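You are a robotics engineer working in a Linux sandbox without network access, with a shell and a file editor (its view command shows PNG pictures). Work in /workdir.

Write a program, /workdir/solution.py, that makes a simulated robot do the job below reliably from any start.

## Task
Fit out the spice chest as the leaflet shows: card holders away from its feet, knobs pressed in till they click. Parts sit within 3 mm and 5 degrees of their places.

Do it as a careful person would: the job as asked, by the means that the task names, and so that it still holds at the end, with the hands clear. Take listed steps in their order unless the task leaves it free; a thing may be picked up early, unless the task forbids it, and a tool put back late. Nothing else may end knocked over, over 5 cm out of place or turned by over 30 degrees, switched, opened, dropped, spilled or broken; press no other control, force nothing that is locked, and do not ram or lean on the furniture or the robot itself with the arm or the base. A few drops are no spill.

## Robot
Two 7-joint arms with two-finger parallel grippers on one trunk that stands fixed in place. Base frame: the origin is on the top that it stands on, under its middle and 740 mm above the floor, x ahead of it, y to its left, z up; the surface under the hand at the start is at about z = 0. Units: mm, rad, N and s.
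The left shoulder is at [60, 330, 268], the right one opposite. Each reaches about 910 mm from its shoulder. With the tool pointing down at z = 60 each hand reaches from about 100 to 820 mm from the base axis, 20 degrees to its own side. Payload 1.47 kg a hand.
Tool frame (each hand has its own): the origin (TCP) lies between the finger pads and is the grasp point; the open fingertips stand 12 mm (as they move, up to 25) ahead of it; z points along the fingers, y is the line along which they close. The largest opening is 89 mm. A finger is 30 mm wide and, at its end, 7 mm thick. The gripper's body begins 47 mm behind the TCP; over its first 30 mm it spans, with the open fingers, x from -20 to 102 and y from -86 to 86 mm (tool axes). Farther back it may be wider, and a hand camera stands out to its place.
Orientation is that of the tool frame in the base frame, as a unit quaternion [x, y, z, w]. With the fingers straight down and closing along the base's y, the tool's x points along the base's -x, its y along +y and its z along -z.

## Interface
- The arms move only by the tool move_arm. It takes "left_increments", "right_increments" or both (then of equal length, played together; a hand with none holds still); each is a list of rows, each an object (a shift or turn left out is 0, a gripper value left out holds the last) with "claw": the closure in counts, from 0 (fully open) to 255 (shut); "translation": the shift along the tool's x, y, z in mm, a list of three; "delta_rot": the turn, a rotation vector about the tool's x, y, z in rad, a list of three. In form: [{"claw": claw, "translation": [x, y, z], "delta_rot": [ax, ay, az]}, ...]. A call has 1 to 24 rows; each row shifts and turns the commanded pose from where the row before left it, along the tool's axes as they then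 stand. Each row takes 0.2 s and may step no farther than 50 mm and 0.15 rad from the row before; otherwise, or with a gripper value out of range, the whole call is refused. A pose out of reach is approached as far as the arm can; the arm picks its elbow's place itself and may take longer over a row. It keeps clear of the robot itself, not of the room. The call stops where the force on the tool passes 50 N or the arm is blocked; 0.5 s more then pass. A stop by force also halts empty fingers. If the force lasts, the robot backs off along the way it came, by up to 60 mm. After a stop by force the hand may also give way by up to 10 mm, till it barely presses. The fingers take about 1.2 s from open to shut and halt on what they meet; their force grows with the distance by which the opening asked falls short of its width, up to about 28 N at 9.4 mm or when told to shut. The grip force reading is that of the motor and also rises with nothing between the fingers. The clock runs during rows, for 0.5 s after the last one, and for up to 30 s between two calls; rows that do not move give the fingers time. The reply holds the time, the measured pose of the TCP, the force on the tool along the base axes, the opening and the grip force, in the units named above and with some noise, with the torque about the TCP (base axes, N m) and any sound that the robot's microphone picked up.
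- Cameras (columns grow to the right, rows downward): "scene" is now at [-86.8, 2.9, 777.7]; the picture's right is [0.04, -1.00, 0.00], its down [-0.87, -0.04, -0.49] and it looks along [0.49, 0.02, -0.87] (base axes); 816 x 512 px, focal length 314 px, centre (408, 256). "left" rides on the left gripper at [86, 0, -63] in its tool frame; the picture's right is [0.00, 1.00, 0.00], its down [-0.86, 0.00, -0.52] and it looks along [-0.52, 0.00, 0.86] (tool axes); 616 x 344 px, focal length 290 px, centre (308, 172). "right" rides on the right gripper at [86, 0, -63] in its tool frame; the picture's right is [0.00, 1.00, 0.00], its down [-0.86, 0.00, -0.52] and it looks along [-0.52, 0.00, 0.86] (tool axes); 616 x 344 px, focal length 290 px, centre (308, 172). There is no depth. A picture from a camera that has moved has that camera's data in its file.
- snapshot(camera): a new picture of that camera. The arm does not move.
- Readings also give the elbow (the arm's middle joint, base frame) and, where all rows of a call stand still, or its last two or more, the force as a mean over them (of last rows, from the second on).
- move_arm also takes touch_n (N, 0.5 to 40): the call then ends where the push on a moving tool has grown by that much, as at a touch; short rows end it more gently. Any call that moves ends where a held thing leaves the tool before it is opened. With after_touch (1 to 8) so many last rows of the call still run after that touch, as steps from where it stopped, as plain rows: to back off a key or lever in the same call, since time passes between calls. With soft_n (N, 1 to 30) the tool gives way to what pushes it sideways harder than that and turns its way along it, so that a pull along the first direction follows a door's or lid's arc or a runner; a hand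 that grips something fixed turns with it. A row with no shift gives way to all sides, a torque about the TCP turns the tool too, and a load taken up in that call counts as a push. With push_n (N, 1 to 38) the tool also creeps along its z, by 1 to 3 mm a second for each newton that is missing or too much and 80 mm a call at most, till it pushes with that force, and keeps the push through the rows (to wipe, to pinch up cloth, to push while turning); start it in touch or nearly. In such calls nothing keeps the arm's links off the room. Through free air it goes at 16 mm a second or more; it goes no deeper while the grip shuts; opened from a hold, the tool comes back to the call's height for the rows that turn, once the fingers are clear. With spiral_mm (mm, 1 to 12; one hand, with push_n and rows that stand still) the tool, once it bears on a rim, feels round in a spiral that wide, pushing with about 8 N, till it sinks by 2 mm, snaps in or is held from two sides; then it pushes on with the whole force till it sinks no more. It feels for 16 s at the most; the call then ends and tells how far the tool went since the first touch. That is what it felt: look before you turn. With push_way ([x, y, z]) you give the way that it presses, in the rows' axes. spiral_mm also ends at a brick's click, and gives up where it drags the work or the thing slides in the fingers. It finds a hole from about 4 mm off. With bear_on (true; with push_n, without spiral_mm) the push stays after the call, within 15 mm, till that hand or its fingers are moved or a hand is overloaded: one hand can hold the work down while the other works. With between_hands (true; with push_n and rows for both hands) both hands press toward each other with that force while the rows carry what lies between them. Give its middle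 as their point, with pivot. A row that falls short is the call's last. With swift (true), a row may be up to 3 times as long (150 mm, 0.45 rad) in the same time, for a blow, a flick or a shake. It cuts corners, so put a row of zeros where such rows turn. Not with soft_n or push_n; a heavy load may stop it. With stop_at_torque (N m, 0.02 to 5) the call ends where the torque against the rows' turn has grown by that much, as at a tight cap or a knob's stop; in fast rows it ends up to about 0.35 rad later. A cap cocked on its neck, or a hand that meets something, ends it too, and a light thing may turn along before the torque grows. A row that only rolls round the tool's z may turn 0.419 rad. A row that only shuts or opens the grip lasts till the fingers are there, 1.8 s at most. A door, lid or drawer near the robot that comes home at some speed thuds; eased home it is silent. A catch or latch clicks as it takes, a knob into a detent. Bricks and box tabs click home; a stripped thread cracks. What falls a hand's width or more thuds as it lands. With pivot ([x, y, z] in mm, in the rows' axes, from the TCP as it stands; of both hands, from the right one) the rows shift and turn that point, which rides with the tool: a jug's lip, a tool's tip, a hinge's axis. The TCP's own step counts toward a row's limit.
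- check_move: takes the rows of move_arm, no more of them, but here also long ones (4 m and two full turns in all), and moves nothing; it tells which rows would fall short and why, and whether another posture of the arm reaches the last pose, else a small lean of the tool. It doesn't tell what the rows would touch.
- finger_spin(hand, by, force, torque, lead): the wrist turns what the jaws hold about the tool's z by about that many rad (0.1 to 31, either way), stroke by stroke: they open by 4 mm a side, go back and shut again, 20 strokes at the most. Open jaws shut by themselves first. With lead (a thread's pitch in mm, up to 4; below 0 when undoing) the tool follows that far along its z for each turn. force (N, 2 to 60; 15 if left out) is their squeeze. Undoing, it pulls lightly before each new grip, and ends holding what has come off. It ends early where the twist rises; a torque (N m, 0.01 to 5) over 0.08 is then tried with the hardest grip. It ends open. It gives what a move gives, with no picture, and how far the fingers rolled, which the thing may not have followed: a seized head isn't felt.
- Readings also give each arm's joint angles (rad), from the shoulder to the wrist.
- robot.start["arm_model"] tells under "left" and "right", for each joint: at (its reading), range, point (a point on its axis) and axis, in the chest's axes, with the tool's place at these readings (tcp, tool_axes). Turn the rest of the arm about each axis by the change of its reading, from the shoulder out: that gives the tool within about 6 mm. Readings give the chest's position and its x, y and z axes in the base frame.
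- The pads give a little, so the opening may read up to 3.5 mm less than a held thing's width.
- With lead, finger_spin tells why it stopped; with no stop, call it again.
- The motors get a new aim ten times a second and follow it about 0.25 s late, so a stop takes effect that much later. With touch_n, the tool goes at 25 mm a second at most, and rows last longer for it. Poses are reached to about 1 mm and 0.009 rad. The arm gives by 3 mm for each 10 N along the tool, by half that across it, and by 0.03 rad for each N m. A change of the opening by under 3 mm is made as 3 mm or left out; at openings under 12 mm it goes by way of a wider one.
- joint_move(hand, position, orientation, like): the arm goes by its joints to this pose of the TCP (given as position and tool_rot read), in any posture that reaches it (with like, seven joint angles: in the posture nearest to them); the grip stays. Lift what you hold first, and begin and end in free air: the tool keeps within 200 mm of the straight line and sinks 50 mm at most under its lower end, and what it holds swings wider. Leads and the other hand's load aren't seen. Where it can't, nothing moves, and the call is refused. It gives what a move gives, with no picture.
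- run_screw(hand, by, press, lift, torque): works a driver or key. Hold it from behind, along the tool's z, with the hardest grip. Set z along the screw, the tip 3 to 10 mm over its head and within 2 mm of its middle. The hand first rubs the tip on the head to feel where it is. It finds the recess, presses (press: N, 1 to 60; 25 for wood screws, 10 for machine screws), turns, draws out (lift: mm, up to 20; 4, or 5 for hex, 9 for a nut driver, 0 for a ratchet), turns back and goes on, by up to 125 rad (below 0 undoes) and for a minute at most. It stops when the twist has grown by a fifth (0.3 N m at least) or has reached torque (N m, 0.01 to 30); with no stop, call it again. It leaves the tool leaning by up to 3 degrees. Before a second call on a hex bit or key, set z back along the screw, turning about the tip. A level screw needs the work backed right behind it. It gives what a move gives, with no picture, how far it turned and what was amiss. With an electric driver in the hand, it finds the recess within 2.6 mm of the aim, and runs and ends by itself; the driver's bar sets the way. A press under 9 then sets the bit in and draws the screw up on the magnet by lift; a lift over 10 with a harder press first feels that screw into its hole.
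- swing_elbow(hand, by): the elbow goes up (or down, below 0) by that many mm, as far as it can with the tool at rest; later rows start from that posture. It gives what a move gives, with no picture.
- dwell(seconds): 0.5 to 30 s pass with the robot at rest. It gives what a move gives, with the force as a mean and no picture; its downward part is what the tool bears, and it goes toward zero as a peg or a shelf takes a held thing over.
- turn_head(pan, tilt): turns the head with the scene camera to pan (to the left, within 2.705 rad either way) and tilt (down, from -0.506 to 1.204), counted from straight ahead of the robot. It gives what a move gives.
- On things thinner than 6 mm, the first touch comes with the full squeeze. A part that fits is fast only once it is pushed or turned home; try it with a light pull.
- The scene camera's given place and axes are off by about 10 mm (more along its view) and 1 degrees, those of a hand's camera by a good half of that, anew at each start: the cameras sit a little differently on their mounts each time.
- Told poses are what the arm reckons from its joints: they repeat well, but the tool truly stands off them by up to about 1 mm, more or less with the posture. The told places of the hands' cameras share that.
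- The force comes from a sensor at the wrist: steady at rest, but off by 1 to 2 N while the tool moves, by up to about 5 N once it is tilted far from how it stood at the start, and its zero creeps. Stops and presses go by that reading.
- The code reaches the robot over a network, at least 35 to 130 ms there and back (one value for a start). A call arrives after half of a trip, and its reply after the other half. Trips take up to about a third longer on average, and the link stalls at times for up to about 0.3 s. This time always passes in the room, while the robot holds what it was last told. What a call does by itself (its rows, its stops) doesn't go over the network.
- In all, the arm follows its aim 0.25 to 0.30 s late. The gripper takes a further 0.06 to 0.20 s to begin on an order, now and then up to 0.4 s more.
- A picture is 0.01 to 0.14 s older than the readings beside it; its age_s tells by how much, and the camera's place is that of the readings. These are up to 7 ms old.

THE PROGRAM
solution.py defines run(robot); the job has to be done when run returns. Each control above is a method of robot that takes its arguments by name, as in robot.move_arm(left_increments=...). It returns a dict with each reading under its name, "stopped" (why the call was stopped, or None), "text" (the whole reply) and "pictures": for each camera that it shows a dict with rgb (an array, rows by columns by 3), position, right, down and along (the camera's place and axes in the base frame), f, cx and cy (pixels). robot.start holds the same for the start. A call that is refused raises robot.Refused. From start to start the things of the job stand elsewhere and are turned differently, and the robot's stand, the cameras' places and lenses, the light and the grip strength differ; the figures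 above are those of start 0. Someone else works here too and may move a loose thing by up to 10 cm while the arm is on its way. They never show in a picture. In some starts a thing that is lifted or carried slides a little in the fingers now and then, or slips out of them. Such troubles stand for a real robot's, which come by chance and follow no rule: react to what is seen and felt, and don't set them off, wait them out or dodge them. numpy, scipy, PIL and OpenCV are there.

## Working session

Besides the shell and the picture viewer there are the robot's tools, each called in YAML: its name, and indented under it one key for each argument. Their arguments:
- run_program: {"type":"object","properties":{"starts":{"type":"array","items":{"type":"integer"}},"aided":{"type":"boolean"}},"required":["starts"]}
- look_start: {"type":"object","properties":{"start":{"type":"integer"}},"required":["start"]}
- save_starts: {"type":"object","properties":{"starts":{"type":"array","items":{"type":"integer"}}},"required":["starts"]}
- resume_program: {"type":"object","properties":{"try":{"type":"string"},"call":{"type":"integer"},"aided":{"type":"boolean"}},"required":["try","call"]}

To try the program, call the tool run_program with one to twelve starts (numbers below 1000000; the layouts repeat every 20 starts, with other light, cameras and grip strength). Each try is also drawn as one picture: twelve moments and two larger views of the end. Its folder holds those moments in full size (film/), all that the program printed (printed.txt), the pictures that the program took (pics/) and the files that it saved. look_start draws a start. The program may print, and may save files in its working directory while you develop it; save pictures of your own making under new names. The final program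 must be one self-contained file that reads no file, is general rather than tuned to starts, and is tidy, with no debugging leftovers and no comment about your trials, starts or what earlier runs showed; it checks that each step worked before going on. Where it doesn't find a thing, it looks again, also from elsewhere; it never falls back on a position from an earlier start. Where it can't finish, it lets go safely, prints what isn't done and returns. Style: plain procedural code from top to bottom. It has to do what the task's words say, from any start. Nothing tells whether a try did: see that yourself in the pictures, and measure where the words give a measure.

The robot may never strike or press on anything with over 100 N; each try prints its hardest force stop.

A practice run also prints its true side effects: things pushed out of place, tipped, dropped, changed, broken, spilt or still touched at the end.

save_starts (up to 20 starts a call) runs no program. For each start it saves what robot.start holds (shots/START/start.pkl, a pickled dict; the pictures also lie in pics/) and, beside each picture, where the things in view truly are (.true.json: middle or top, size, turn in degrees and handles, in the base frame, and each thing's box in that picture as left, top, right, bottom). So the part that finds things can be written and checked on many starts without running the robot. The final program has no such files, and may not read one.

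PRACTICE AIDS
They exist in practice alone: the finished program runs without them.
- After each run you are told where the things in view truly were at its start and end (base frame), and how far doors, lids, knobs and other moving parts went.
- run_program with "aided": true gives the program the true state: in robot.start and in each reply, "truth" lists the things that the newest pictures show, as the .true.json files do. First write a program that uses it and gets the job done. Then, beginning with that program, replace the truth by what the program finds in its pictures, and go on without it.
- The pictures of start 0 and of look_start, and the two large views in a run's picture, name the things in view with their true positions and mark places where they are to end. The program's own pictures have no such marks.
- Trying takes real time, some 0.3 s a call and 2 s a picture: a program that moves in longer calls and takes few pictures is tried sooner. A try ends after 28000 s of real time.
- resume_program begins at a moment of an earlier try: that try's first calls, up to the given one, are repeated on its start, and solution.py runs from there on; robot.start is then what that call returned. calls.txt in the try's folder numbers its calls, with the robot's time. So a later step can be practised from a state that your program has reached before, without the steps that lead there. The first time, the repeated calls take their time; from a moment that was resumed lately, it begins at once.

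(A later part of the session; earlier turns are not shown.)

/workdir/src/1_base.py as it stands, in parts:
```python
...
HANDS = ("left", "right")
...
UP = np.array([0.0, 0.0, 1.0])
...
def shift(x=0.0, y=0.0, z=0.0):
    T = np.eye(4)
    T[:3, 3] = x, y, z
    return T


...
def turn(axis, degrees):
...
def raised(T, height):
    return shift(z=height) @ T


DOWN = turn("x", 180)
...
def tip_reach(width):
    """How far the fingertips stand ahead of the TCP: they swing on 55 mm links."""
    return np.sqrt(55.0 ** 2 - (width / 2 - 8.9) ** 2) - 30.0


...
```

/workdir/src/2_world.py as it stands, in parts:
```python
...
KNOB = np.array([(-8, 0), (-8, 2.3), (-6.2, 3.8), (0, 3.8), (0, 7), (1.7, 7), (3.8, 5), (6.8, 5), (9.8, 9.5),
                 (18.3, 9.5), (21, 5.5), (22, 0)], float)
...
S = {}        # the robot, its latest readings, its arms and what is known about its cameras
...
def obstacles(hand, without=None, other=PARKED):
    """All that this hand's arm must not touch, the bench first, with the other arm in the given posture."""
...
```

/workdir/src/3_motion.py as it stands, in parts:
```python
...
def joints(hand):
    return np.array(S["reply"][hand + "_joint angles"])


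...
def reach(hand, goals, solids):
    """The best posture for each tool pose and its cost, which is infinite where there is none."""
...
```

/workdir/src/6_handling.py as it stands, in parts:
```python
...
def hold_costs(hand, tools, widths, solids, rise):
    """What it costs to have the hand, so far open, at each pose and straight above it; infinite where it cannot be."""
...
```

```bash
cd /workdir && cat src/6_handling.py src/7_job.py
```

```text
# ---------------------------------------------------------------- choosing a grip

CARRY = 115.0   # how high the foot of a carried part goes


def grip(frame, tilt, width, inset, aside=0.0, flaw=0.0, final=False, spare=16):
    """A way to hold a part. The fingers close along the frame's y and come down its z, leaning by tilt.

    The frame's origin lies inset behind the fingertips and aside from their middle. A positive tilt lowers the
    camera's side of the hand. Only a final grip can bring the part into the chest.
    """
    pose = frame @ turn("y", tilt) @ DOWN @ shift(-aside, 0, inset - tip_reach(width))
    return {"pose": pose, "width": width, "open": min(round(width) + spare, OPEN), "flaw": flaw, "final": final}


def low_grip(frame, lean, width, depth, aside=0.0, **details):
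    """A grip on a small part on the bench, with the fingers' lowest corner depth under the frame's origin."""
    inset = depth * np.interp(abs(lean), (0, 15, 30), (1, 0.65, 0.46))
    if lean:
        aside = np.sign(lean) * max(16 - (depth - inset * np.cos(np.radians(lean))) / np.sin(np.radians(abs(lean))), 0)
    return grip(frame, lean, width, inset, aside, spare=9, **details)


def divider_grips():
    for x, spin, tilt in itertools.product((0, -25, 25), (0, 180), (0, 15, -15, 30, -30)):
        yield grip(shift(x, 0, -12) @ turn("z", spin), tilt, 6.0, 12, flaw=abs(x) / 10 + abs(tilt) / 20, final=True)


def drawer_grips(depth):
    """Grips on a drawer's front, and on its corners for standing a fallen one up."""
    for spin, tilt in itertools.product((0, 90, 180, 270), range(-165, 181, 15)):
        width, length = (53.0, depth) if spin % 180 else (depth, 53.0)
        if abs(tilt) <= 45:
            yield grip(turn("z", spin) @ shift(z=-9), tilt, width, 9, flaw=abs(tilt) / 20, final=spin % 180 != 0 and abs(tilt) < 20)
        if tilt % 90:
            corner = shift(np.sign(tilt) * (length / 2 - 11), 0, -11 if abs(tilt) < 90 else 11 - HEIGHT)
            yield grip(turn("z", spin) @ corner, tilt, width, 9, flaw=1.5 + abs(abs(tilt) % 90 - 45) / 15)


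def knob_grips():
    """A lying knob is taken with the hand leaning over its head, and put in with the hand leaning the other way.

    Where there is no room for that, it is taken any way round and laid down elsewhere.
    """
    head, lying = shift(z=KNOB_HEAD + 2), resting("knob", RESTS["knob"][0])
    skin = apply(lying, knob_model()[0].reshape(-1, 3))
    leans = [(lean, 0) for lean in (0, 15, -15, 30, -30, 38, -38, 45, -45, 53, -53)] + [(0, 9), (0, -9)]
    for spin, (lean, aside) in itertools.product(range(0, 360, 15), leans):
        if spin % 180 == 0:
            yield low_grip(head @ turn("y", -76) @ turn("z", spin), lean, 19.0, 8.8, aside,
                           flaw=abs(lean) / 60 + abs(aside) / 9, final=spin > 0 and lean < -35)
        elif lean % 15 == 0:
            across = skin @ turn("z", spin)[:3, 1]
            middle = (skin[across.argmin()] + skin[across.argmax()]) / 2
            yield low_grip(inv(lying) @ shift(*middle[:2], 7) @ turn("z", spin), lean, np.ptp(across), 5.8, aside,
                           flaw=2.5 + abs(lean) / 30 + abs(aside) / 9)
    for spin, tilt in itertools.product(range(0, 360, 15), (0, 20, -20)):
        yield grip(head @ turn("z", spin), tilt, 19.0, 9 - abs(tilt) / 8, flaw=abs(tilt) / 20, final=tilt >= 0, spare=9)
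    for spin in range(0, 360, 30):
        yield low_grip(shift(z=KNOB_HEAD) @ turn("y", 180) @ turn("z", spin), 45, 19.0, 6.8, flaw=3)


@functools.cache
def grips_of(kind):
    return list(knob_grips() if kind == "knob" else divider_grips() if kind in DIVIDERS else drawer_grips(DEPTHS[kind]))


def hold_costs(hand, tools, widths, solids, rise):
    """What it costs to have the hand, so far open, at each pose and straight above it; infinite where it cannot be."""
    costs = np.where(tools[:, 2, 2] < -0.45, 0.0, np.inf)
    for width, height in itertools.product(set(widths), (3.0, rise / 2, rise)):
        some = np.flatnonzero((widths == width) & np.isfinite(costs))
        if len(some):
            gap = clearance(carried(raised(tools[some], height), hand_balls(width)), solids)
            costs[some] += np.where(gap < 0.8, np.inf, 4 * (gap < 2.5) + 2 * (height > 3) * np.maximum(1 - gap / 25, 0) ** 2)
    some = np.flatnonzero(np.isfinite(costs))
    if len(some):
        q, above = reach(hand, raised(tools[some], rise), solids)
        costs[some] += (above + posture_costs(hand, *inverse(S["arms"][hand], tools[some], q), solids)) / 2
    return costs


def shortfall(kind, goal, held):
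    """How far above its goal in the chest a part must be let go, so that the fingers stay off the rest."""
    if kind == "long divider":
        return 0.0
    width = {"short divider": 6.0, "knob": 19.0}.get(kind, 53.0)
    corners = [(x, y, tip_reach(width)) for x in (-15, 15) for y in (-width / 2, width / 2)]
    return max(RIM + 1.2 - apply(goal @ inv(held), corners)[:, 2].min(), 0.0)


def grip_costs(hand, thing, poses, grips, in_chest=False):
    """The cost of holding a part at each of the poses (rows) with each of the grips (columns)."""
    if not grips:
        return np.zeros((len(poses), 0))
    tools = np.array([raised(pose @ one["pose"], shortfall(thing["kind"], pose, inv(one["pose"])) if in_chest else 0)
                      for pose in poses for one in grips])
    widths = np.array([one["open"] for one in grips] * len(poses))
    rise = max(CARRY - lowest(thing["kind"], poses[0]), 50)
    return hold_costs(hand, tools, widths, obstacles(hand, thing), rise).reshape(len(poses), -1)


def free_spots(thing):
    """Places on the bare bench with room round them, the handiest first."""
    picture = S["bench"]
    spots = np.array(list(itertools.product(range(200, 701, 50), range(-450, 451, 50), [10.0])))
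    round_about = spots[:, None] + np.array(list(itertools.product((-50, 0, 50), (-50, 0, 50), [-10])))
    at = pixels(picture, apply(inv(picture["pose"]), round_about))
    bare = (sample(np.ascontiguousarray(picture["colours"][..., COLOURS.index("grey")]), at) * within(picture, at)).mean(1)
    room = clearance(np.c_[spots, np.zeros(len(spots))][:, None], obstacles("left", thing)[1:], 150)
    chosen = []
    for k in np.argsort(np.linalg.norm(spots[:, :2] - [400, 0], axis=1) - 2 * room):
        if bare[k] > 0.8 and room[k] > 75 and not near(chosen, spots[k], 90):
            chosen.append(spots[k] * [1, 1, 0])
    return chosen


def cheapest(options):
    return min(options, key=lambda option: option[0], default=(np.inf,))


def moves(thing, takes, poses, in_chest, onward=0.0):
    """For each way to take a part, the best of the poses to bring it to: cost, hand, grip, pose, in the chest or not."""
    options = []
    for hand, ways in takes.items():
        puts = grip_costs(hand, thing, poses, [one for _, one in ways], in_chest) + np.reshape(onward, (-1, 1))
        options += [(cost + puts[:, k].min(), hand, one, poses[puts[:, k].argmin()], in_chest) for k, (cost, one) in enumerate(ways)]
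    return options


def plan(thing, goals):
    """Chooses a hand, a grip and where the part goes next: to a goal, or first to a better place on the bench."""
    kind, takes = thing["kind"], {}
    grips = grips_of(kind)
    for hand in HANDS:
        costs = grip_costs(hand, thing, [thing["pose"]], grips)[0] + [one["flaw"] for one in grips]
        for tried_hand, tried in thing["tried"]:
            costs += 3 * (tried_hand == hand) * np.array([apart(one["pose"], tried["pose"])[1] < 10 for one in grips])
        takes[hand] = [(costs[k], grips[k]) for k in np.argsort(costs) if np.isfinite(costs[k])]
    best = cheapest(moves(thing, {hand: [way for way in ways if way[1]["final"]][:8] for hand, ways in takes.items()}, goals, True))
    if best[0] > 6 and kind not in DIVIDERS:
        finals = [one for one in grips if one["final"] and (RESTS[kind][0] @ one["pose"])[2, 2] < -0.45]
        ends = {hand: grip_costs(hand, thing, goals, finals, True).min(0) + [one["flaw"] for one in finals] for hand in HANDS}
        for number, tipped in enumerate(RESTS[kind][:-1]):
            rest = resting(kind, tipped)
            able = {hand: [way for way in ways if (rest @ way[1]["pose"])[2, 2] < -0.45][:8] for hand, ways in takes.items()}
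            for k, spot in enumerate(free_spots(thing)[:8] if any(able.values()) and best[0] > 6 + 14 * number else []):
                poses = [shift(*spot) @ turn("z", yaw) @ rest for yaw in range(0, 360, 30)]
                onward = 15.0 if number else 3 + np.min([(grip_costs(hand, thing, poses, finals) + ends[hand]).min(1) for hand in HANDS], 0)
                best = cheapest([best] + moves(thing, able, poses, False, onward))
                if np.isfinite(best[0]) and k >= 1:
                    break
    if not np.isfinite(best[0]):
        raise Trouble(f"no way to handle the {kind} where it lies")
    S["plan cost"] = best[0] #D
    return best[1:]


# ---------------------------------------------------------------- taking and placing parts

def grip_made(kind, grip, width):
    """The grip that the shut fingers have, if any. A knob that is taken askew swings into line with them."""
    ways = [grip] + grips_of(kind) * (kind == "knob")
    ways = [one for one in ways if -4 < width - one["width"] < 2 and apart(one["pose"], grip["pose"])[1] < 65]
    return min(ways, key=lambda one: abs(width - one["width"]) * (one is not grip) + apart(one["pose"], grip["pose"])[1] / 20, default=None)


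def take(thing, hand, grip):
    """Picks a part up, after a last look at it from just above."""
    kind, planned = thing["kind"], thing["pose"]
    rise = max(CARRY - lowest(kind, planned), 50)
    go(hand, raised(planned @ grip["pose"], rise))
    set_fingers(hand, grip["open"])
    glide(hand, raised(planned @ grip["pose"], 50))
    picture = look(hand)
    solids = hiders(picture, thing)
    shown = scores(picture, kind, planned, solids)[1][0]
    score, _, pose = match_near(picture, kind, [planned], 10, solids)
    pose = refine(picture, kind, pose, solids, [3, 3, 0.5, 1e-5, 1e-5, 0.05])[0]
    log("   before grip", kind, score, shown, pose[:3, 3] - planned[:3, 3], apart(pose, planned)[1]) #D
    thing["sure"] = False
    if shown < 0.4:
        pose = planned
    elif score < SURE - 0.1 or apart(pose, planned)[0] > 8 or apart(pose, planned)[1] > 12:
        raise Trouble(f"the {kind} is no longer where it was")
    goal = pose @ grip["pose"]
    stopped = glide(hand, raised(goal, 35)) or glide(hand, raised(goal, 4), pace=5, touch_n=5)
    if not stopped and kind == "knob" and abs(pose[2, 2]) < 0.5:
        touched = glide(hand, raised(goal, -5), pace=1.01, touch_n=2.5)
        log("   table at", tool(hand)[2, 3] - goal[2, 3], force(hand)) #D
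        goal = raised(goal, tool(hand)[2, 3] - goal[2, 3] + 1.6 if touched else -3)
    if not stopped:
        glide(hand, goal)
        set_fingers(hand, 0)
        log("   gripped", opening(hand), force(hand)) #D
    got = grip_made(kind, grip, opening(hand))
    if stopped or not got:
        set_fingers(hand, grip["open"])
        raise Trouble(f"the fingers did not get hold of the {kind}")
    thing.update(hand=hand, held=inv(got["pose"]), grip=got, home=goal @ inv(got["pose"]))
    glide(hand, raised(goal, rise))


def measure_held(pictures, thing):
    """Finds how a part sits between the fingers, where it may have slid or swung. The first picture leads."""
    kind, hand = thing["kind"], tool(thing["hand"])
    solids = [hiders(picture, thing) for picture in pictures]
    pads = hand @ shift(*apply(thing["held"], MIDDLE[kind]) if kind == "knob" else (0, 0, tip_reach(opening(thing["hand"])) - 9))
    best = (0.0, 0.0, thing["held"])
    for span, swings in ((0, [0]), (6, range(-6, 7, 2)), (20, range(-30, 31, 3))):
        if best[1] < 0.78:
            guesses = [pads @ turn("y", angle) @ inv(pads) @ hand @ thing["held"] for angle in swings]
            start = inv(pads) @ search(pictures[0], kind, guesses, span, solids[0], hand[:3, [0, 2]].T)[1]
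            x, share = fit([(picture, kind, screens, lambda x, into=inv(picture["pose"]) @ pads: into @ twist(x) @ start)
                            for picture, screens in zip(pictures, solids)], np.array([2, 0.25, 1.5, 0.004, 0.04, 0.004]))
            pose = pads @ twist(x) @ start
            best = max(best, (scores(pictures[0], kind, pose, solids[0])[0][0], share, inv(hand) @ pose),
                       key=lambda match: match[0] + match[1])
    change = inv(inv(hand) @ pads) @ best[2] @ inv(inv(thing["grip"]["pose"])) @ inv(hand) @ pads #D
    log("   held", kind, best[0], best[1], change[:3, 3], np.degrees(rotation_vector(change))) #D
    thing["held"] = best[2]
    thing["pose"] = hand @ thing["held"]


def chest_in(picture):
    """The chest's pose as this picture shows it, which is what counts for the arm that took it."""
    chest = of_kind("chest")[0]
    solids = hiders(picture, chest)
    best = (0.0, chest["pose"])
    for span in (0, 5):
        if best[0] < 0.75:
            guess = search(picture, "chest", [chest["pose"]], span, solids)[1]
            best = max(best, refine(picture, "chest", guess, solids, np.array([2, 2, 1, 0.003, 0.003, 0.004]))[::-1],
                       key=lambda match: match[0])
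    log("   chest", best[0], (inv(chest["pose"]) @ best[1])[:3, 3], np.degrees(rotation_vector(inv(chest["pose"]) @ best[1]))) #D
    return best[1]


def sight(thing, place):
    """Measures the held part against the chest. Gives the pose of the part's place as seen from here.

    A divider shows only its edge to the hand that holds it, so the other hand looks at its face.
    """
    hand = thing["hand"]
    pictures = [look(hand)]
    chest = chest_in(pictures[0])
    if thing["kind"] in DIVIDERS:
        side = view_of(middle_of(thing) - 25 * UP, 290, [OTHER[hand]], without=thing, across=thing["pose"][:3, 0], slope=35)
        side["pose"] = chest @ inv(chest_in(side)) @ side["pose"]
        pictures.insert(0, side)
        park(OTHER[hand])
    measure_held(pictures, thing)
    return chest @ place


def feel_in(hand, seat, spacing):
    """Lowers the tool to its seat. Where the part catches, lifts it a little and tries beside. Tells if it got there."""
    for k in range(10):
        aim = shift(*spacing * k ** 0.5 * np.array([np.cos(2.4 * k), np.sin(2.4 * k)])) @ seat
        height = S["aim"][hand][2, 3] - seat[2, 3]
        if k:
            glide(hand, raised(S["aim"][hand], 3.5), raised(aim, height + 3.5), raised(aim, height + 1.5))
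        caught = glide(hand, raised(aim, max(height - 7, -1)), pace=1.01, touch_n=2.5)
        if not caught and height > 6:
            caught = glide(hand, raised(aim, -1), pace=3, touch_n=6)
        log("   peck", k, "at", tool(hand)[2, 3] - seat[2, 3], force(hand), bool(caught)) #D
        if tool(hand)[2, 3] < seat[2, 3] + 1.2:
            return True
    return False


def let_go(thing, pose, rise):
    hand = thing["hand"]
    thing.update(hand=None, pose=pose)
    set_fingers(hand, opening(hand) + 10)
    glide(hand, raised(S["aim"][hand], rise))


def put_down(thing, pose):
    """Sets a held part on the bench, or a divider in its rack."""
    hand, rise = thing["hand"], max(CARRY - lowest(thing["kind"], pose), 50)
    go(hand, raised(pose @ inv(thing["held"]), rise))
    if thing["kind"] in DRAWERS:
        measure_held([look(hand)], thing)
    goal = pose @ inv(thing["held"])
    glide(hand, raised(goal, 40 if thing["kind"] not in DIVIDERS else 24))
    if thing["kind"] in DIVIDERS:
        feel_in(hand, raised(goal, 7), 0.6)
    if not glide(hand, raised(S["aim"][hand], min(goal[2, 3] + 12 - S["aim"][hand][2, 3], 0)), pace=5, touch_n=5):
        glide(hand, raised(S["aim"][hand], -17), pace=1.01, touch_n=2)
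    log("   put down at", tool(hand)[2, 3] - goal[2, 3]) #D
    let_go(thing, pose, rise)


def put_in(thing, goal):
    """Carries a held part over its place in the chest, feels it in and lets go."""
    hand, kind, chest = thing["hand"], thing["kind"], of_kind("chest")[0]["pose"]
    place, length = inv(chest) @ goal, RIM - lowest(kind, goal)
    go(hand, raised(goal @ inv(thing["held"]), length + 35))
    for spacing in (0.33, 0.45, 0.6, 0.4, 0.8)[:5 if kind in DIVIDERS else 3]:
        glide(hand, raised(goal @ inv(thing["held"]), length + 22))
        goal = sight(thing, place)
        seat = raised(goal @ inv(thing["held"]), shortfall(kind, goal, thing["held"]))
        leeway = shift(*1.1 * (kind in DRAWERS) * goal[:3, 1])
        glide(hand, leeway @ raised(goal @ inv(thing["held"]), length + 4))
        if feel_in(hand, leeway @ seat, spacing * (2.5 if kind == "knob" else 1)):
            if kind in DRAWERS:
                glide(hand, inv(leeway) @ S["aim"][hand])
            log("   seated", force(hand), opening(hand), "short", shortfall(kind, goal, thing["held"])) #D
            return let_go(thing, chest @ place, 55)
    raise Trouble(f"the {kind} does not go in")


def press_home(thing):
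    """Presses a part in the chest with the shut fingertips: a knob till it clicks, any other till it is flush."""
    kind, options = thing["kind"], []
    above = shift(*thing["pose"][:3, 3]) @ shift(z=tip_reach(0) + (KNOB[-1, 0] if kind == "knob" else 0))
    tools = np.array([above @ turn("z", yaw) @ DOWN for yaw in range(0, 360, 30)])
    for hand in HANDS:
        q, costs = reach(hand, raised(tools, 55), obstacles(hand))
        costs += hold_costs(hand, tools, np.zeros(len(tools)), obstacles(hand, thing), 55) + 0.5 * np.abs(q - joints(hand)).max(1)
        options += zip(costs, [hand] * len(tools), tools)
    clicks = S["clicks"]
    for _, hand, top in sorted(options, key=lambda option: option[0])[:4]:
        go(hand, raised(top, 55))
        set_fingers(hand, 0)
        picture = look(hand)
        score, shown, pose = match_near(picture, kind, [raised(thing["pose"], 1)], 4, hiders(picture, thing))
        log("   in place?", kind, score, shown, pose[:3, 3] - thing["pose"][:3, 3]) #D
        if kind == "knob" and score < SURE - 0.1:
            raise Lost("the knob does not stand in its hole")
        zero = force(hand)
        glide(hand, raised(top, 12 if kind == "knob" else 36))
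        touched = glide(hand, raised(top, -4), pace=1.5 if kind == "knob" else 3, touch_n=3)
        log("   touch", tool(hand)[2, 3] - top[2, 3], bool(touched)) #D
        for _ in range(24 * bool(touched)):
            push, proud = force(hand) - zero, tool(hand)[2, 3] - top[2, 3]
            if S["clicks"] > clicks or push[2] > (34 if kind == "knob" else 20 if proud > 1.2 else 6):
                break
            glide(hand, shift(*0.35 * push[:2], -2.5) @ S["aim"][hand])
            log("   press", (tool(hand) - top)[:3, 3], force(hand) - zero) #D
        proud = tool(hand)[2, 3] - top[2, 3]
        glide(hand, raised(S["aim"][hand], top[2, 3] + 55 - S["aim"][hand][2, 3]))
        set_fingers(hand, OPEN)
        if not touched:
            raise Lost(f"the {kind} is not in its place")
        if S["clicks"] > clicks or (kind != "knob" and proud < 2.2):
            return
    print(f"The {kind} was pressed firmly, but may not be home.")


# ---------------------------------------------------------------- the job

# The leaflet's steps: each part with its place in the chest, and the turns about the upright that make no difference.
STEPS = ([("long divider", shift(0, 11, RIM), (0, 180))]
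         + [("short divider", shift(x, 3, RIM), (90,)) for x in (-30, 30)]
         + [(kind, shift(x, ROWS[kind], RIM), (0,)) for kind in DRAWERS for x in COLUMNS]
         + [("knob", shift(x, ROWS[kind] + HOLE, RIM), range(0, 360, 30)) for x in sorted(COLUMNS, key=abs) for kind in DRAWERS])


def wake(robot):
    THINGS.clear()
    S.clear()
    S.update(robot=robot, reply=robot.start, clicks=0, blanks=[], mount={camera: np.zeros(6) for camera in HANDS + ("scene",)})
    trunk = frame_of(robot.start["chest position"], robot.start["chest axes"])
    S["arms"] = {hand: arm_chain(robot.start["arm_model"][hand], trunk) for hand in HANDS}
    S["aim"] = {hand: tool(hand) for hand in HANDS}
    S["eye"] = {hand: inv(tool(hand)) @ camera_pose(robot.start["pictures"][hand]) for hand in HANDS}


def clear_hands():
    """Puts back whatever is held, and lifts the open hands away from the work."""
    for hand in HANDS:
        thing = load_of(hand)
        foot = lowest(thing["kind"], thing["pose"]) if thing else tool(hand)[2, 3] - 40
        with contextlib.suppress(Lost):
            if foot < CARRY:
                glide(hand, raised(tool(hand), CARRY - foot))
            if thing:
                put_down(thing, thing["home"])
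        if opening(hand) < OPEN - 3:
            set_fingers(hand, OPEN)


def fit_part(kind, place, spins):
    """Gets one part into its place, and begins again where something goes amiss."""
    goals = [of_kind("chest")[0]["pose"] @ place @ turn("z", spin) for spin in spins]
    for _ in range(12):
        glance((kind,))
        thing = find(kind)
        try:
            hand, how, pose, in_chest = plan(thing, goals)
            log("PLAN", kind, hand, in_chest, S["plan cost"], thing["pose"][:3, 3], "->", pose[:3, 3], "lean", round(np.degrees(np.arccos(-(thing["pose"] @ how["pose"])[2, 2].clip(-1, 1)))), "width", how["width"]) #D
            thing["tried"].append((hand, how))
            take(thing, hand, how)
            if in_chest:
                put_in(thing, pose)
                press_home(thing)
                thing["done"] = True
                log("DONE", kind) #D
                return
            put_down(thing, pose)
            thing.update(tried=[], fails=0, score=1.0)
            clear_hands()
        except Trouble as trouble:
            print(f"Trying again: {trouble}.")
            log("TROUBLE", trouble) #D
            thing["fails"] += 1
            S.update({"last seen": middle_of(thing), "blanks": []})
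            if isinstance(trouble, Lost):
                forget(thing)
            clear_hands()
    raise Trouble(f"the {kind} did not get into its place")


def run(robot):
    wake(robot)
    steps = list(STEPS)
    try:
        survey()
        read_rack()
        while steps:
            fit_part(*steps[0])
            steps.pop(0)
        print("The chest is fitted out.")
    except Trouble as trouble:
        print(f"Stopped, because {trouble}. Not fitted: {', '.join(step[0] for step in steps)}.")
        log("STOPPED", trouble) #D
    with contextlib.suppress(Trouble):
        clear_hands()
        for hand in HANDS:
            park(hand)
```

```bash
cd /workdir; cat dev/debug.py dev/x2.py dev/build.py dev/dry.py dev/lg.sh dev/x4.py
```

```text
np.set_printoptions(precision=2, suppress=True, linewidth=170)
import sys
LOGFILE = open("log.txt", "a") if "/runs/" in __import__("os").getcwd() or __name__ != "__main__" else sys.stdout
def log(*a):
    print("%6.1f" % S.get("reply", {}).get("clock", 0), *[("%.2f" % x if isinstance(x, (float, np.floating)) else x) for x in a], flush=True, file=LOGFILE)
def overlay(p, items=None, s=2, crop=None):
    im = cv2.resize(p.get('raw', p['rgb']).clip(0, 255).astype(np.uint8), None, fx=s, fy=s, interpolation=cv2.INTER_CUBIC)
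    allp = []
    for it in (items if items is not None else THINGS):
        kind, pose = (it['kind'], it['pose']) if isinstance(it, dict) else it
        T = inv(p['pose']) @ pose; e = outward(kind, inv(T)[:3, 3])[0]
        e = e[unhidden(p['pose'][:3, 3], apply(pose, e[:, :3]), hiders(p, it) if isinstance(it, dict) else p['robot'])]
        at = (pixels(p, apply(T, e[:, :3])) + .5) * s - .5; allp.append(at)
        for q in at:
            if abs(q).max() < 1e4: cv2.circle(im, tuple((q * 16).astype(int).tolist()), 12, (0, 255, 0), -1, cv2.LINE_AA, 4)
    if crop:
        m = np.vstack(allp); c = ((m.min(0) + m.max(0)) / 2).astype(int); x, y = np.maximum(c - crop // 2, 0); im = im[y:y + crop, x:x + crop]
    return im
import pickle
_look=look; SNAPS=[]
def look(camera):
    p=_look(camera)
    SNAPS.append({'cam':camera,'reply':{k:v for k,v in S['reply'].items() if k not in('pictures','text','truth','arm_model')},'things':[dict(t) for t in THINGS],'mount':dict(S['mount']),'eye':S['eye'],'arms':S['arms']})
    pickle.dump(SNAPS,open('snaps.pkl','wb'))
    return p
def again(robot,run,k=-1):
    sn=pickle.load(open(f'/workdir/runs/{run}/snaps.pkl','rb'))[k]; s=int(run.split('start')[-1])
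    st=pickle.load(open(f'/workdir/shots/{s%20}/start.pkl','rb'))
    S.update(robot=robot,clicks=0,blanks=[],mount=sn['mount'],eye=sn['eye'],arms=sn.get('arms') or {h:arm_chain(st['arm_model'][h],shift(z=268)) for h in HANDS})
    THINGS[:]=[{'score':1.,'fails':0,'tried':[],**t} for t in sn['things']]; order('dwell',seconds=0.5); S['aim']={h:tool(h) for h in HANDS}
_order=order
def order(control,**a):
    r=_order(control,**a)
    if r.get('heard'): log('   HEARD',r['heard'])
    return r
import sys,glob,re
# build.py [final] [extra files...]: concatenates src/*.py into solution.py
args=sys.argv[1:]
final='final' in args
upto=[a for a in args if a.isdigit()]
fs=sorted(glob.glob('/workdir/src/[0-9]_*.py'))
if upto: fs=[f for f in fs if int(f.split('/')[-1][0])<=int(upto[0])]
s=''.join(open(f).read() for f in fs)
if final:
    s=''.join(l for l in s.splitlines(True) if not l.rstrip().endswith('#D'))
else:
    s+=open('/workdir/dev/debug.py').read()
    for a in args:
        if a.endswith('.py'): s+='\n\n'+open(a).read()
out=[a[4:] for a in args if a.startswith('out=')]
open(out[0] if out else '/workdir/solution.py','w').write(s)
print(len(s.splitlines()),'lines')
# dry.py STARTS: kinematic dry run of the whole job with vision replaced by the truth
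src=open('/workdir/dev/t6.py').read().split("if __name__")[0]; exec(src)
VERB='-v' in sys.argv
class Fake:
    class Refused(Exception): pass
    def __init__(s,st): s.r={k:v for k,v in st.items() if k!='pictures'}; s.r.update(stopped=None,clock=0); s.n=0
    def put(s,hand,q):
        T=forward(S['arms'][hand],q)[0][0]; s.r=dict(s.r); s.r[hand+'_joint angles']=np.array(q); s.r[hand+'_position']=T[:3,3]; s.r[hand+'_tool_rot']=Rotation.from_matrix(T[:3,:3]).as_quat(); s.r['stopped']=None; return s.r
    def joint_move(s,hand,position,like,orientation): s.n+=1; s.r['clock']+=2; return s.put(hand,like)
    def turn_head(s,**a): return s.r
    def move_arm(s,touch_n=None,**a):
        s.n+=1; s.r['clock']+=1
        for key,rows in a.items():
            hand=key.split('_')[0]; T=S['aim'][hand]; q=joints(hand)
            for row in rows:
                if 'claw' in row:
                    s.r=dict(s.r); s.r[hand+'_grip_width']=max(OPEN-0.349*row['claw'],s.width if row['claw']>250 else 0); s.r['stopped']=None; continue
                T=T@twist(np.r_[row['translation'],row['delta_rot']]); q2,ok=inverse(S['arms'][hand],T[None],q[None]); q=q2[0]
                if not ok[0] and apart(forward(S['arms'][hand],q)[0][0],T)[0]>3: NOTES.append('glide out of reach'); VERB and print('  OOR',T[:3,3],q,apart(forward(S['arms'][hand],q)[0][0],T))
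                g=clearance(arm_balls(S['arms'][hand],q)[1],obstacles(hand,other=joints(OTHER[hand])))[0]
                if g<5: NOTES.append('arm gap'); VERB and print('  GAP',g,T[:3,3],q)
                s.put(hand,q)
            if touch_n and abs(rows[0]['translation'][2])+abs(rows[0]['translation'][0])<4.3 and s.touch: s.r['stopped']='touch as was asked'; S['clicks']+=1
        return s.r
def look(cam):
    told=tool(cam)@S['eye'][cam] if cam in HANDS else S['bench']['pose']
    return {**S['bench'],'camera':cam,'pose':told,'told':told,'robot':hand_solids(cam)[:4]+hand_solids(OTHER[cam]) if cam in HANDS else [],**({'f':290,'centre':np.array([308,172]),'rgb':np.zeros((344,616,3))} if cam in HANDS else {})}
def match_near(p,kind,poses,span,solids):
    e=outward(kind,apply(inv(poses[0]),p['pose'][:3,3]))[0][:,:3]; e=apply(poses[0],e)
    shown=(within(p,pixels(p,apply(inv(p['pose']),e)))&unhidden(p['pose'][:3,3],e,solids)).mean()
    if shown<0.3: NOTES.append(f'{kind} shown {shown:.2f}')
    return .9,shown,poses[0]
def refine(p,kind,pose,*a,**k): return pose,.9
def measure_held(*a): pass
def chest_in(p): return of_kind('chest')[0]['pose']
def locate_chest(p,pose,span): return .9,pose
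def correct_camera(*a): pass
def glance(kinds): head_view(0,1)
def recognise(p,kinds,place,span,solids,rests):
    t=min(loose(*kinds),key=lambda t:np.linalg.norm(middle_of(t)-place)); return [(.9,t['pose'],t['kind'])]
def scores(p,kind,pose,solids,*a): return [.9],[match_near(p,kind,[pose],0,solids)[1]]
def search(p,kind,poses,*a): return .9,poses[0]
def feel_in(hand,seat,*a): glide(hand,seat); return True
_take=take; _press=press_home; _route=route
def take(thing,hand,grip): S['robot'].width=grip['width']; _take(thing,hand,grip); S['robot'].width=0
def press_home(thing):
    S['robot'].touch=True
    try: _press(thing)
    finally: S['robot'].touch=False
def route(hand,goal):
    t=time.time()
    try: w=_route(hand,goal)
    except Trouble: NOTES.append('NO ROUTE'); VERB and print('  NOROUTE',hand,joints(hand),goal,tool(hand)[:3,3],forward(S['arms'][hand],goal)[0][0,:3,3]); pickle.dump((hand,goal,S['reply'],THINGS),open('/tmp/nr.pkl','wb')); raise
    finally: STAT['rt']+=time.time()-t
    STAT[len(w)]+=1; return w
def log(*a):
    if VERB: print(*[("%.2f" % x if isinstance(x, (float, np.floating)) else x) for x in a])
    elif 'TROUBLE' in a[0] or 'failed' in a[0]: NOTES.append(' '.join(map(str,a)))
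    if a[0]=='PLAN': PL.append(f"{a[1][0]}{a[2][0].upper()}{'' if a[3] else '*'}{a[4]:.0f}")
import collections
def setup(s):
    global C
    C=world(s); st=S['reply']; S.update(clicks=0,blanks=[],eye={h:MOUNT for h in HANDS}); r=S['robot']=Fake(st); r.width=0; r.touch=False; S['reply']=r.r
    for h in HANDS: S['reply']=r.put(h,joints(h))
    S['aim']={h:tool(h) for h in HANDS}
    p=S['bench']; u,v=np.meshgrid(np.arange(p['rgb'].shape[1]),np.arange(p['rgb'].shape[0])); d=np.dstack([(u-p['centre'][0])/p['f'],(v-p['centre'][1])/p['f'],np.ones(u.shape)])@p['pose'][:3,:3].T
    P=apply(inv(C),(p['pose'][:3,3]-d*(p['pose'][2,3]/np.minimum(d[...,2:],-1e-3))).reshape(-1,3)).reshape(d.shape); p['colours'][...,1]=(np.abs(P[...,0])<730)&(np.abs(P[...,1])<450)
    for t in of_kind(*DIVIDERS): t['sure']=True
if __name__=='__main__':
  for s in [int(a) for a in sys.argv[1:] if a.isdigit()]:
    NOTES=[];PL=[];STAT=collections.Counter(); t0=time.time(); setup(s)
    try:
        for h in HANDS: park(h)
        for h in HANDS: calibrate(h,False)
        head_view(0,1); rack=of_kind('rack')[0]; ps=[]
        for k in range(2): ps.append(view_of(apply(rack["pose"], [0, 0, 40]), 250, HANDS, ps, rack, rack["pose"][:3, 0]))
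        for st in STEPS:
            if not loose(st[0]): NOTES.append('unknown '+st[0]); continue
            fit_part(*st)
    except Trouble as e: NOTES.append(f'STOPPED {e}')
    print(s,round(heading(C)),'%.0fs'%(time.time()-t0),S['robot'].n,'calls',{k:round(v) for k,v in STAT.items()},' '.join(PL),dict(collections.Counter(NOTES)),flush=True)
#!/bin/bash
# lg.sh RUN from to : log lines in a time window
awk -v a=${2:-0} -v b=${3:-99999} '$1>=a && $1<=b' /workdir/runs/$1/log.txt | grep -v "press \[\|in place\|seated\|gripped\|table at" | cut -c1-${W:-170}
def run(robot):
    again(robot,'017_start0')
    for st in STEPS[9:]: fit_part(*st)
    clear_hands(); head_view(0,1)
```

```bash
cd /workdir && python3 - <<'E'
p='src/6_handling.py'; s=open(p).read()
old=s[s.index('    above = shift(*thing["pose"][:3, 3]) @ shift(z=tip_reach(0)'):s.index('    clicks = S["clicks"]\n')]
new='''    crown = shift(*thing["pose"][:3, 3] + UP * (KNOB[-1, 0] if kind == "knob" else 0))
    tools = np.array([crown @ turn("z", yaw) @ turn("x", lean) @ DOWN @ shift(0, -5 * np.sign(lean), -tip_reach(0))
                      for yaw in range(0, 360, 30) for lean in (0, 15, -15)])
    for hand in HANDS:
        q, costs = reach(hand, raised(tools, 55), obstacles(hand))
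        costs += (hold_costs(hand, tools, np.zeros(len(tools)), obstacles(hand, thing), 55)
                  + 0.5 * np.abs(q - joints(hand)).max(1) + 150 * (1 + tools[:, 2, 2]))
        options += zip(costs, [hand] * len(tools), tools)
'''
s=s.replace(old,new); open(p,'w').write(s)
E
python3 dev/build.py dev/x2.py && timeout 500 python3 dev/dry.py 6 9 0
```

```text
1701 lines
6 -90 36s 564 calls {'rt': 5, 2: 113, 3: 14} lL4 sL4 sL4 dL3 dL5 dL*5 dR1 sL2 sR0 sR0 kR0 kL*10 kL1 kL*8 kL1 kR1 kL*5 kL1 kL1 {}
Trying again: no free way for the arm.
9 -135 54s 557 calls {'rt': 26, 2: 96, 3: 22, 4: 3} lL0 sL0 sL0 dR1 dR0 dR4 sR5 sL4 sL*5 sR0 kL1 kR*13 kR1 kR4 kR1 kL*7 kR1 kL*7 kL1 kR5 {'knob shown 0.00': 2, 'NO ROUTE': 1, 'TROUBLE no free way for the arm': 1}
0 -135 31s 515 calls {'rt': 5, 2: 99, 3: 14} lL0 sL0 sL0 dL2 dR1 dR1 sL0 sL0 sR0 kR*5 kR1 kR*5 kR1 kL1 kR*8 kR1 kL1 kR*5 kR1 {'knob shown 0.00': 2}
```

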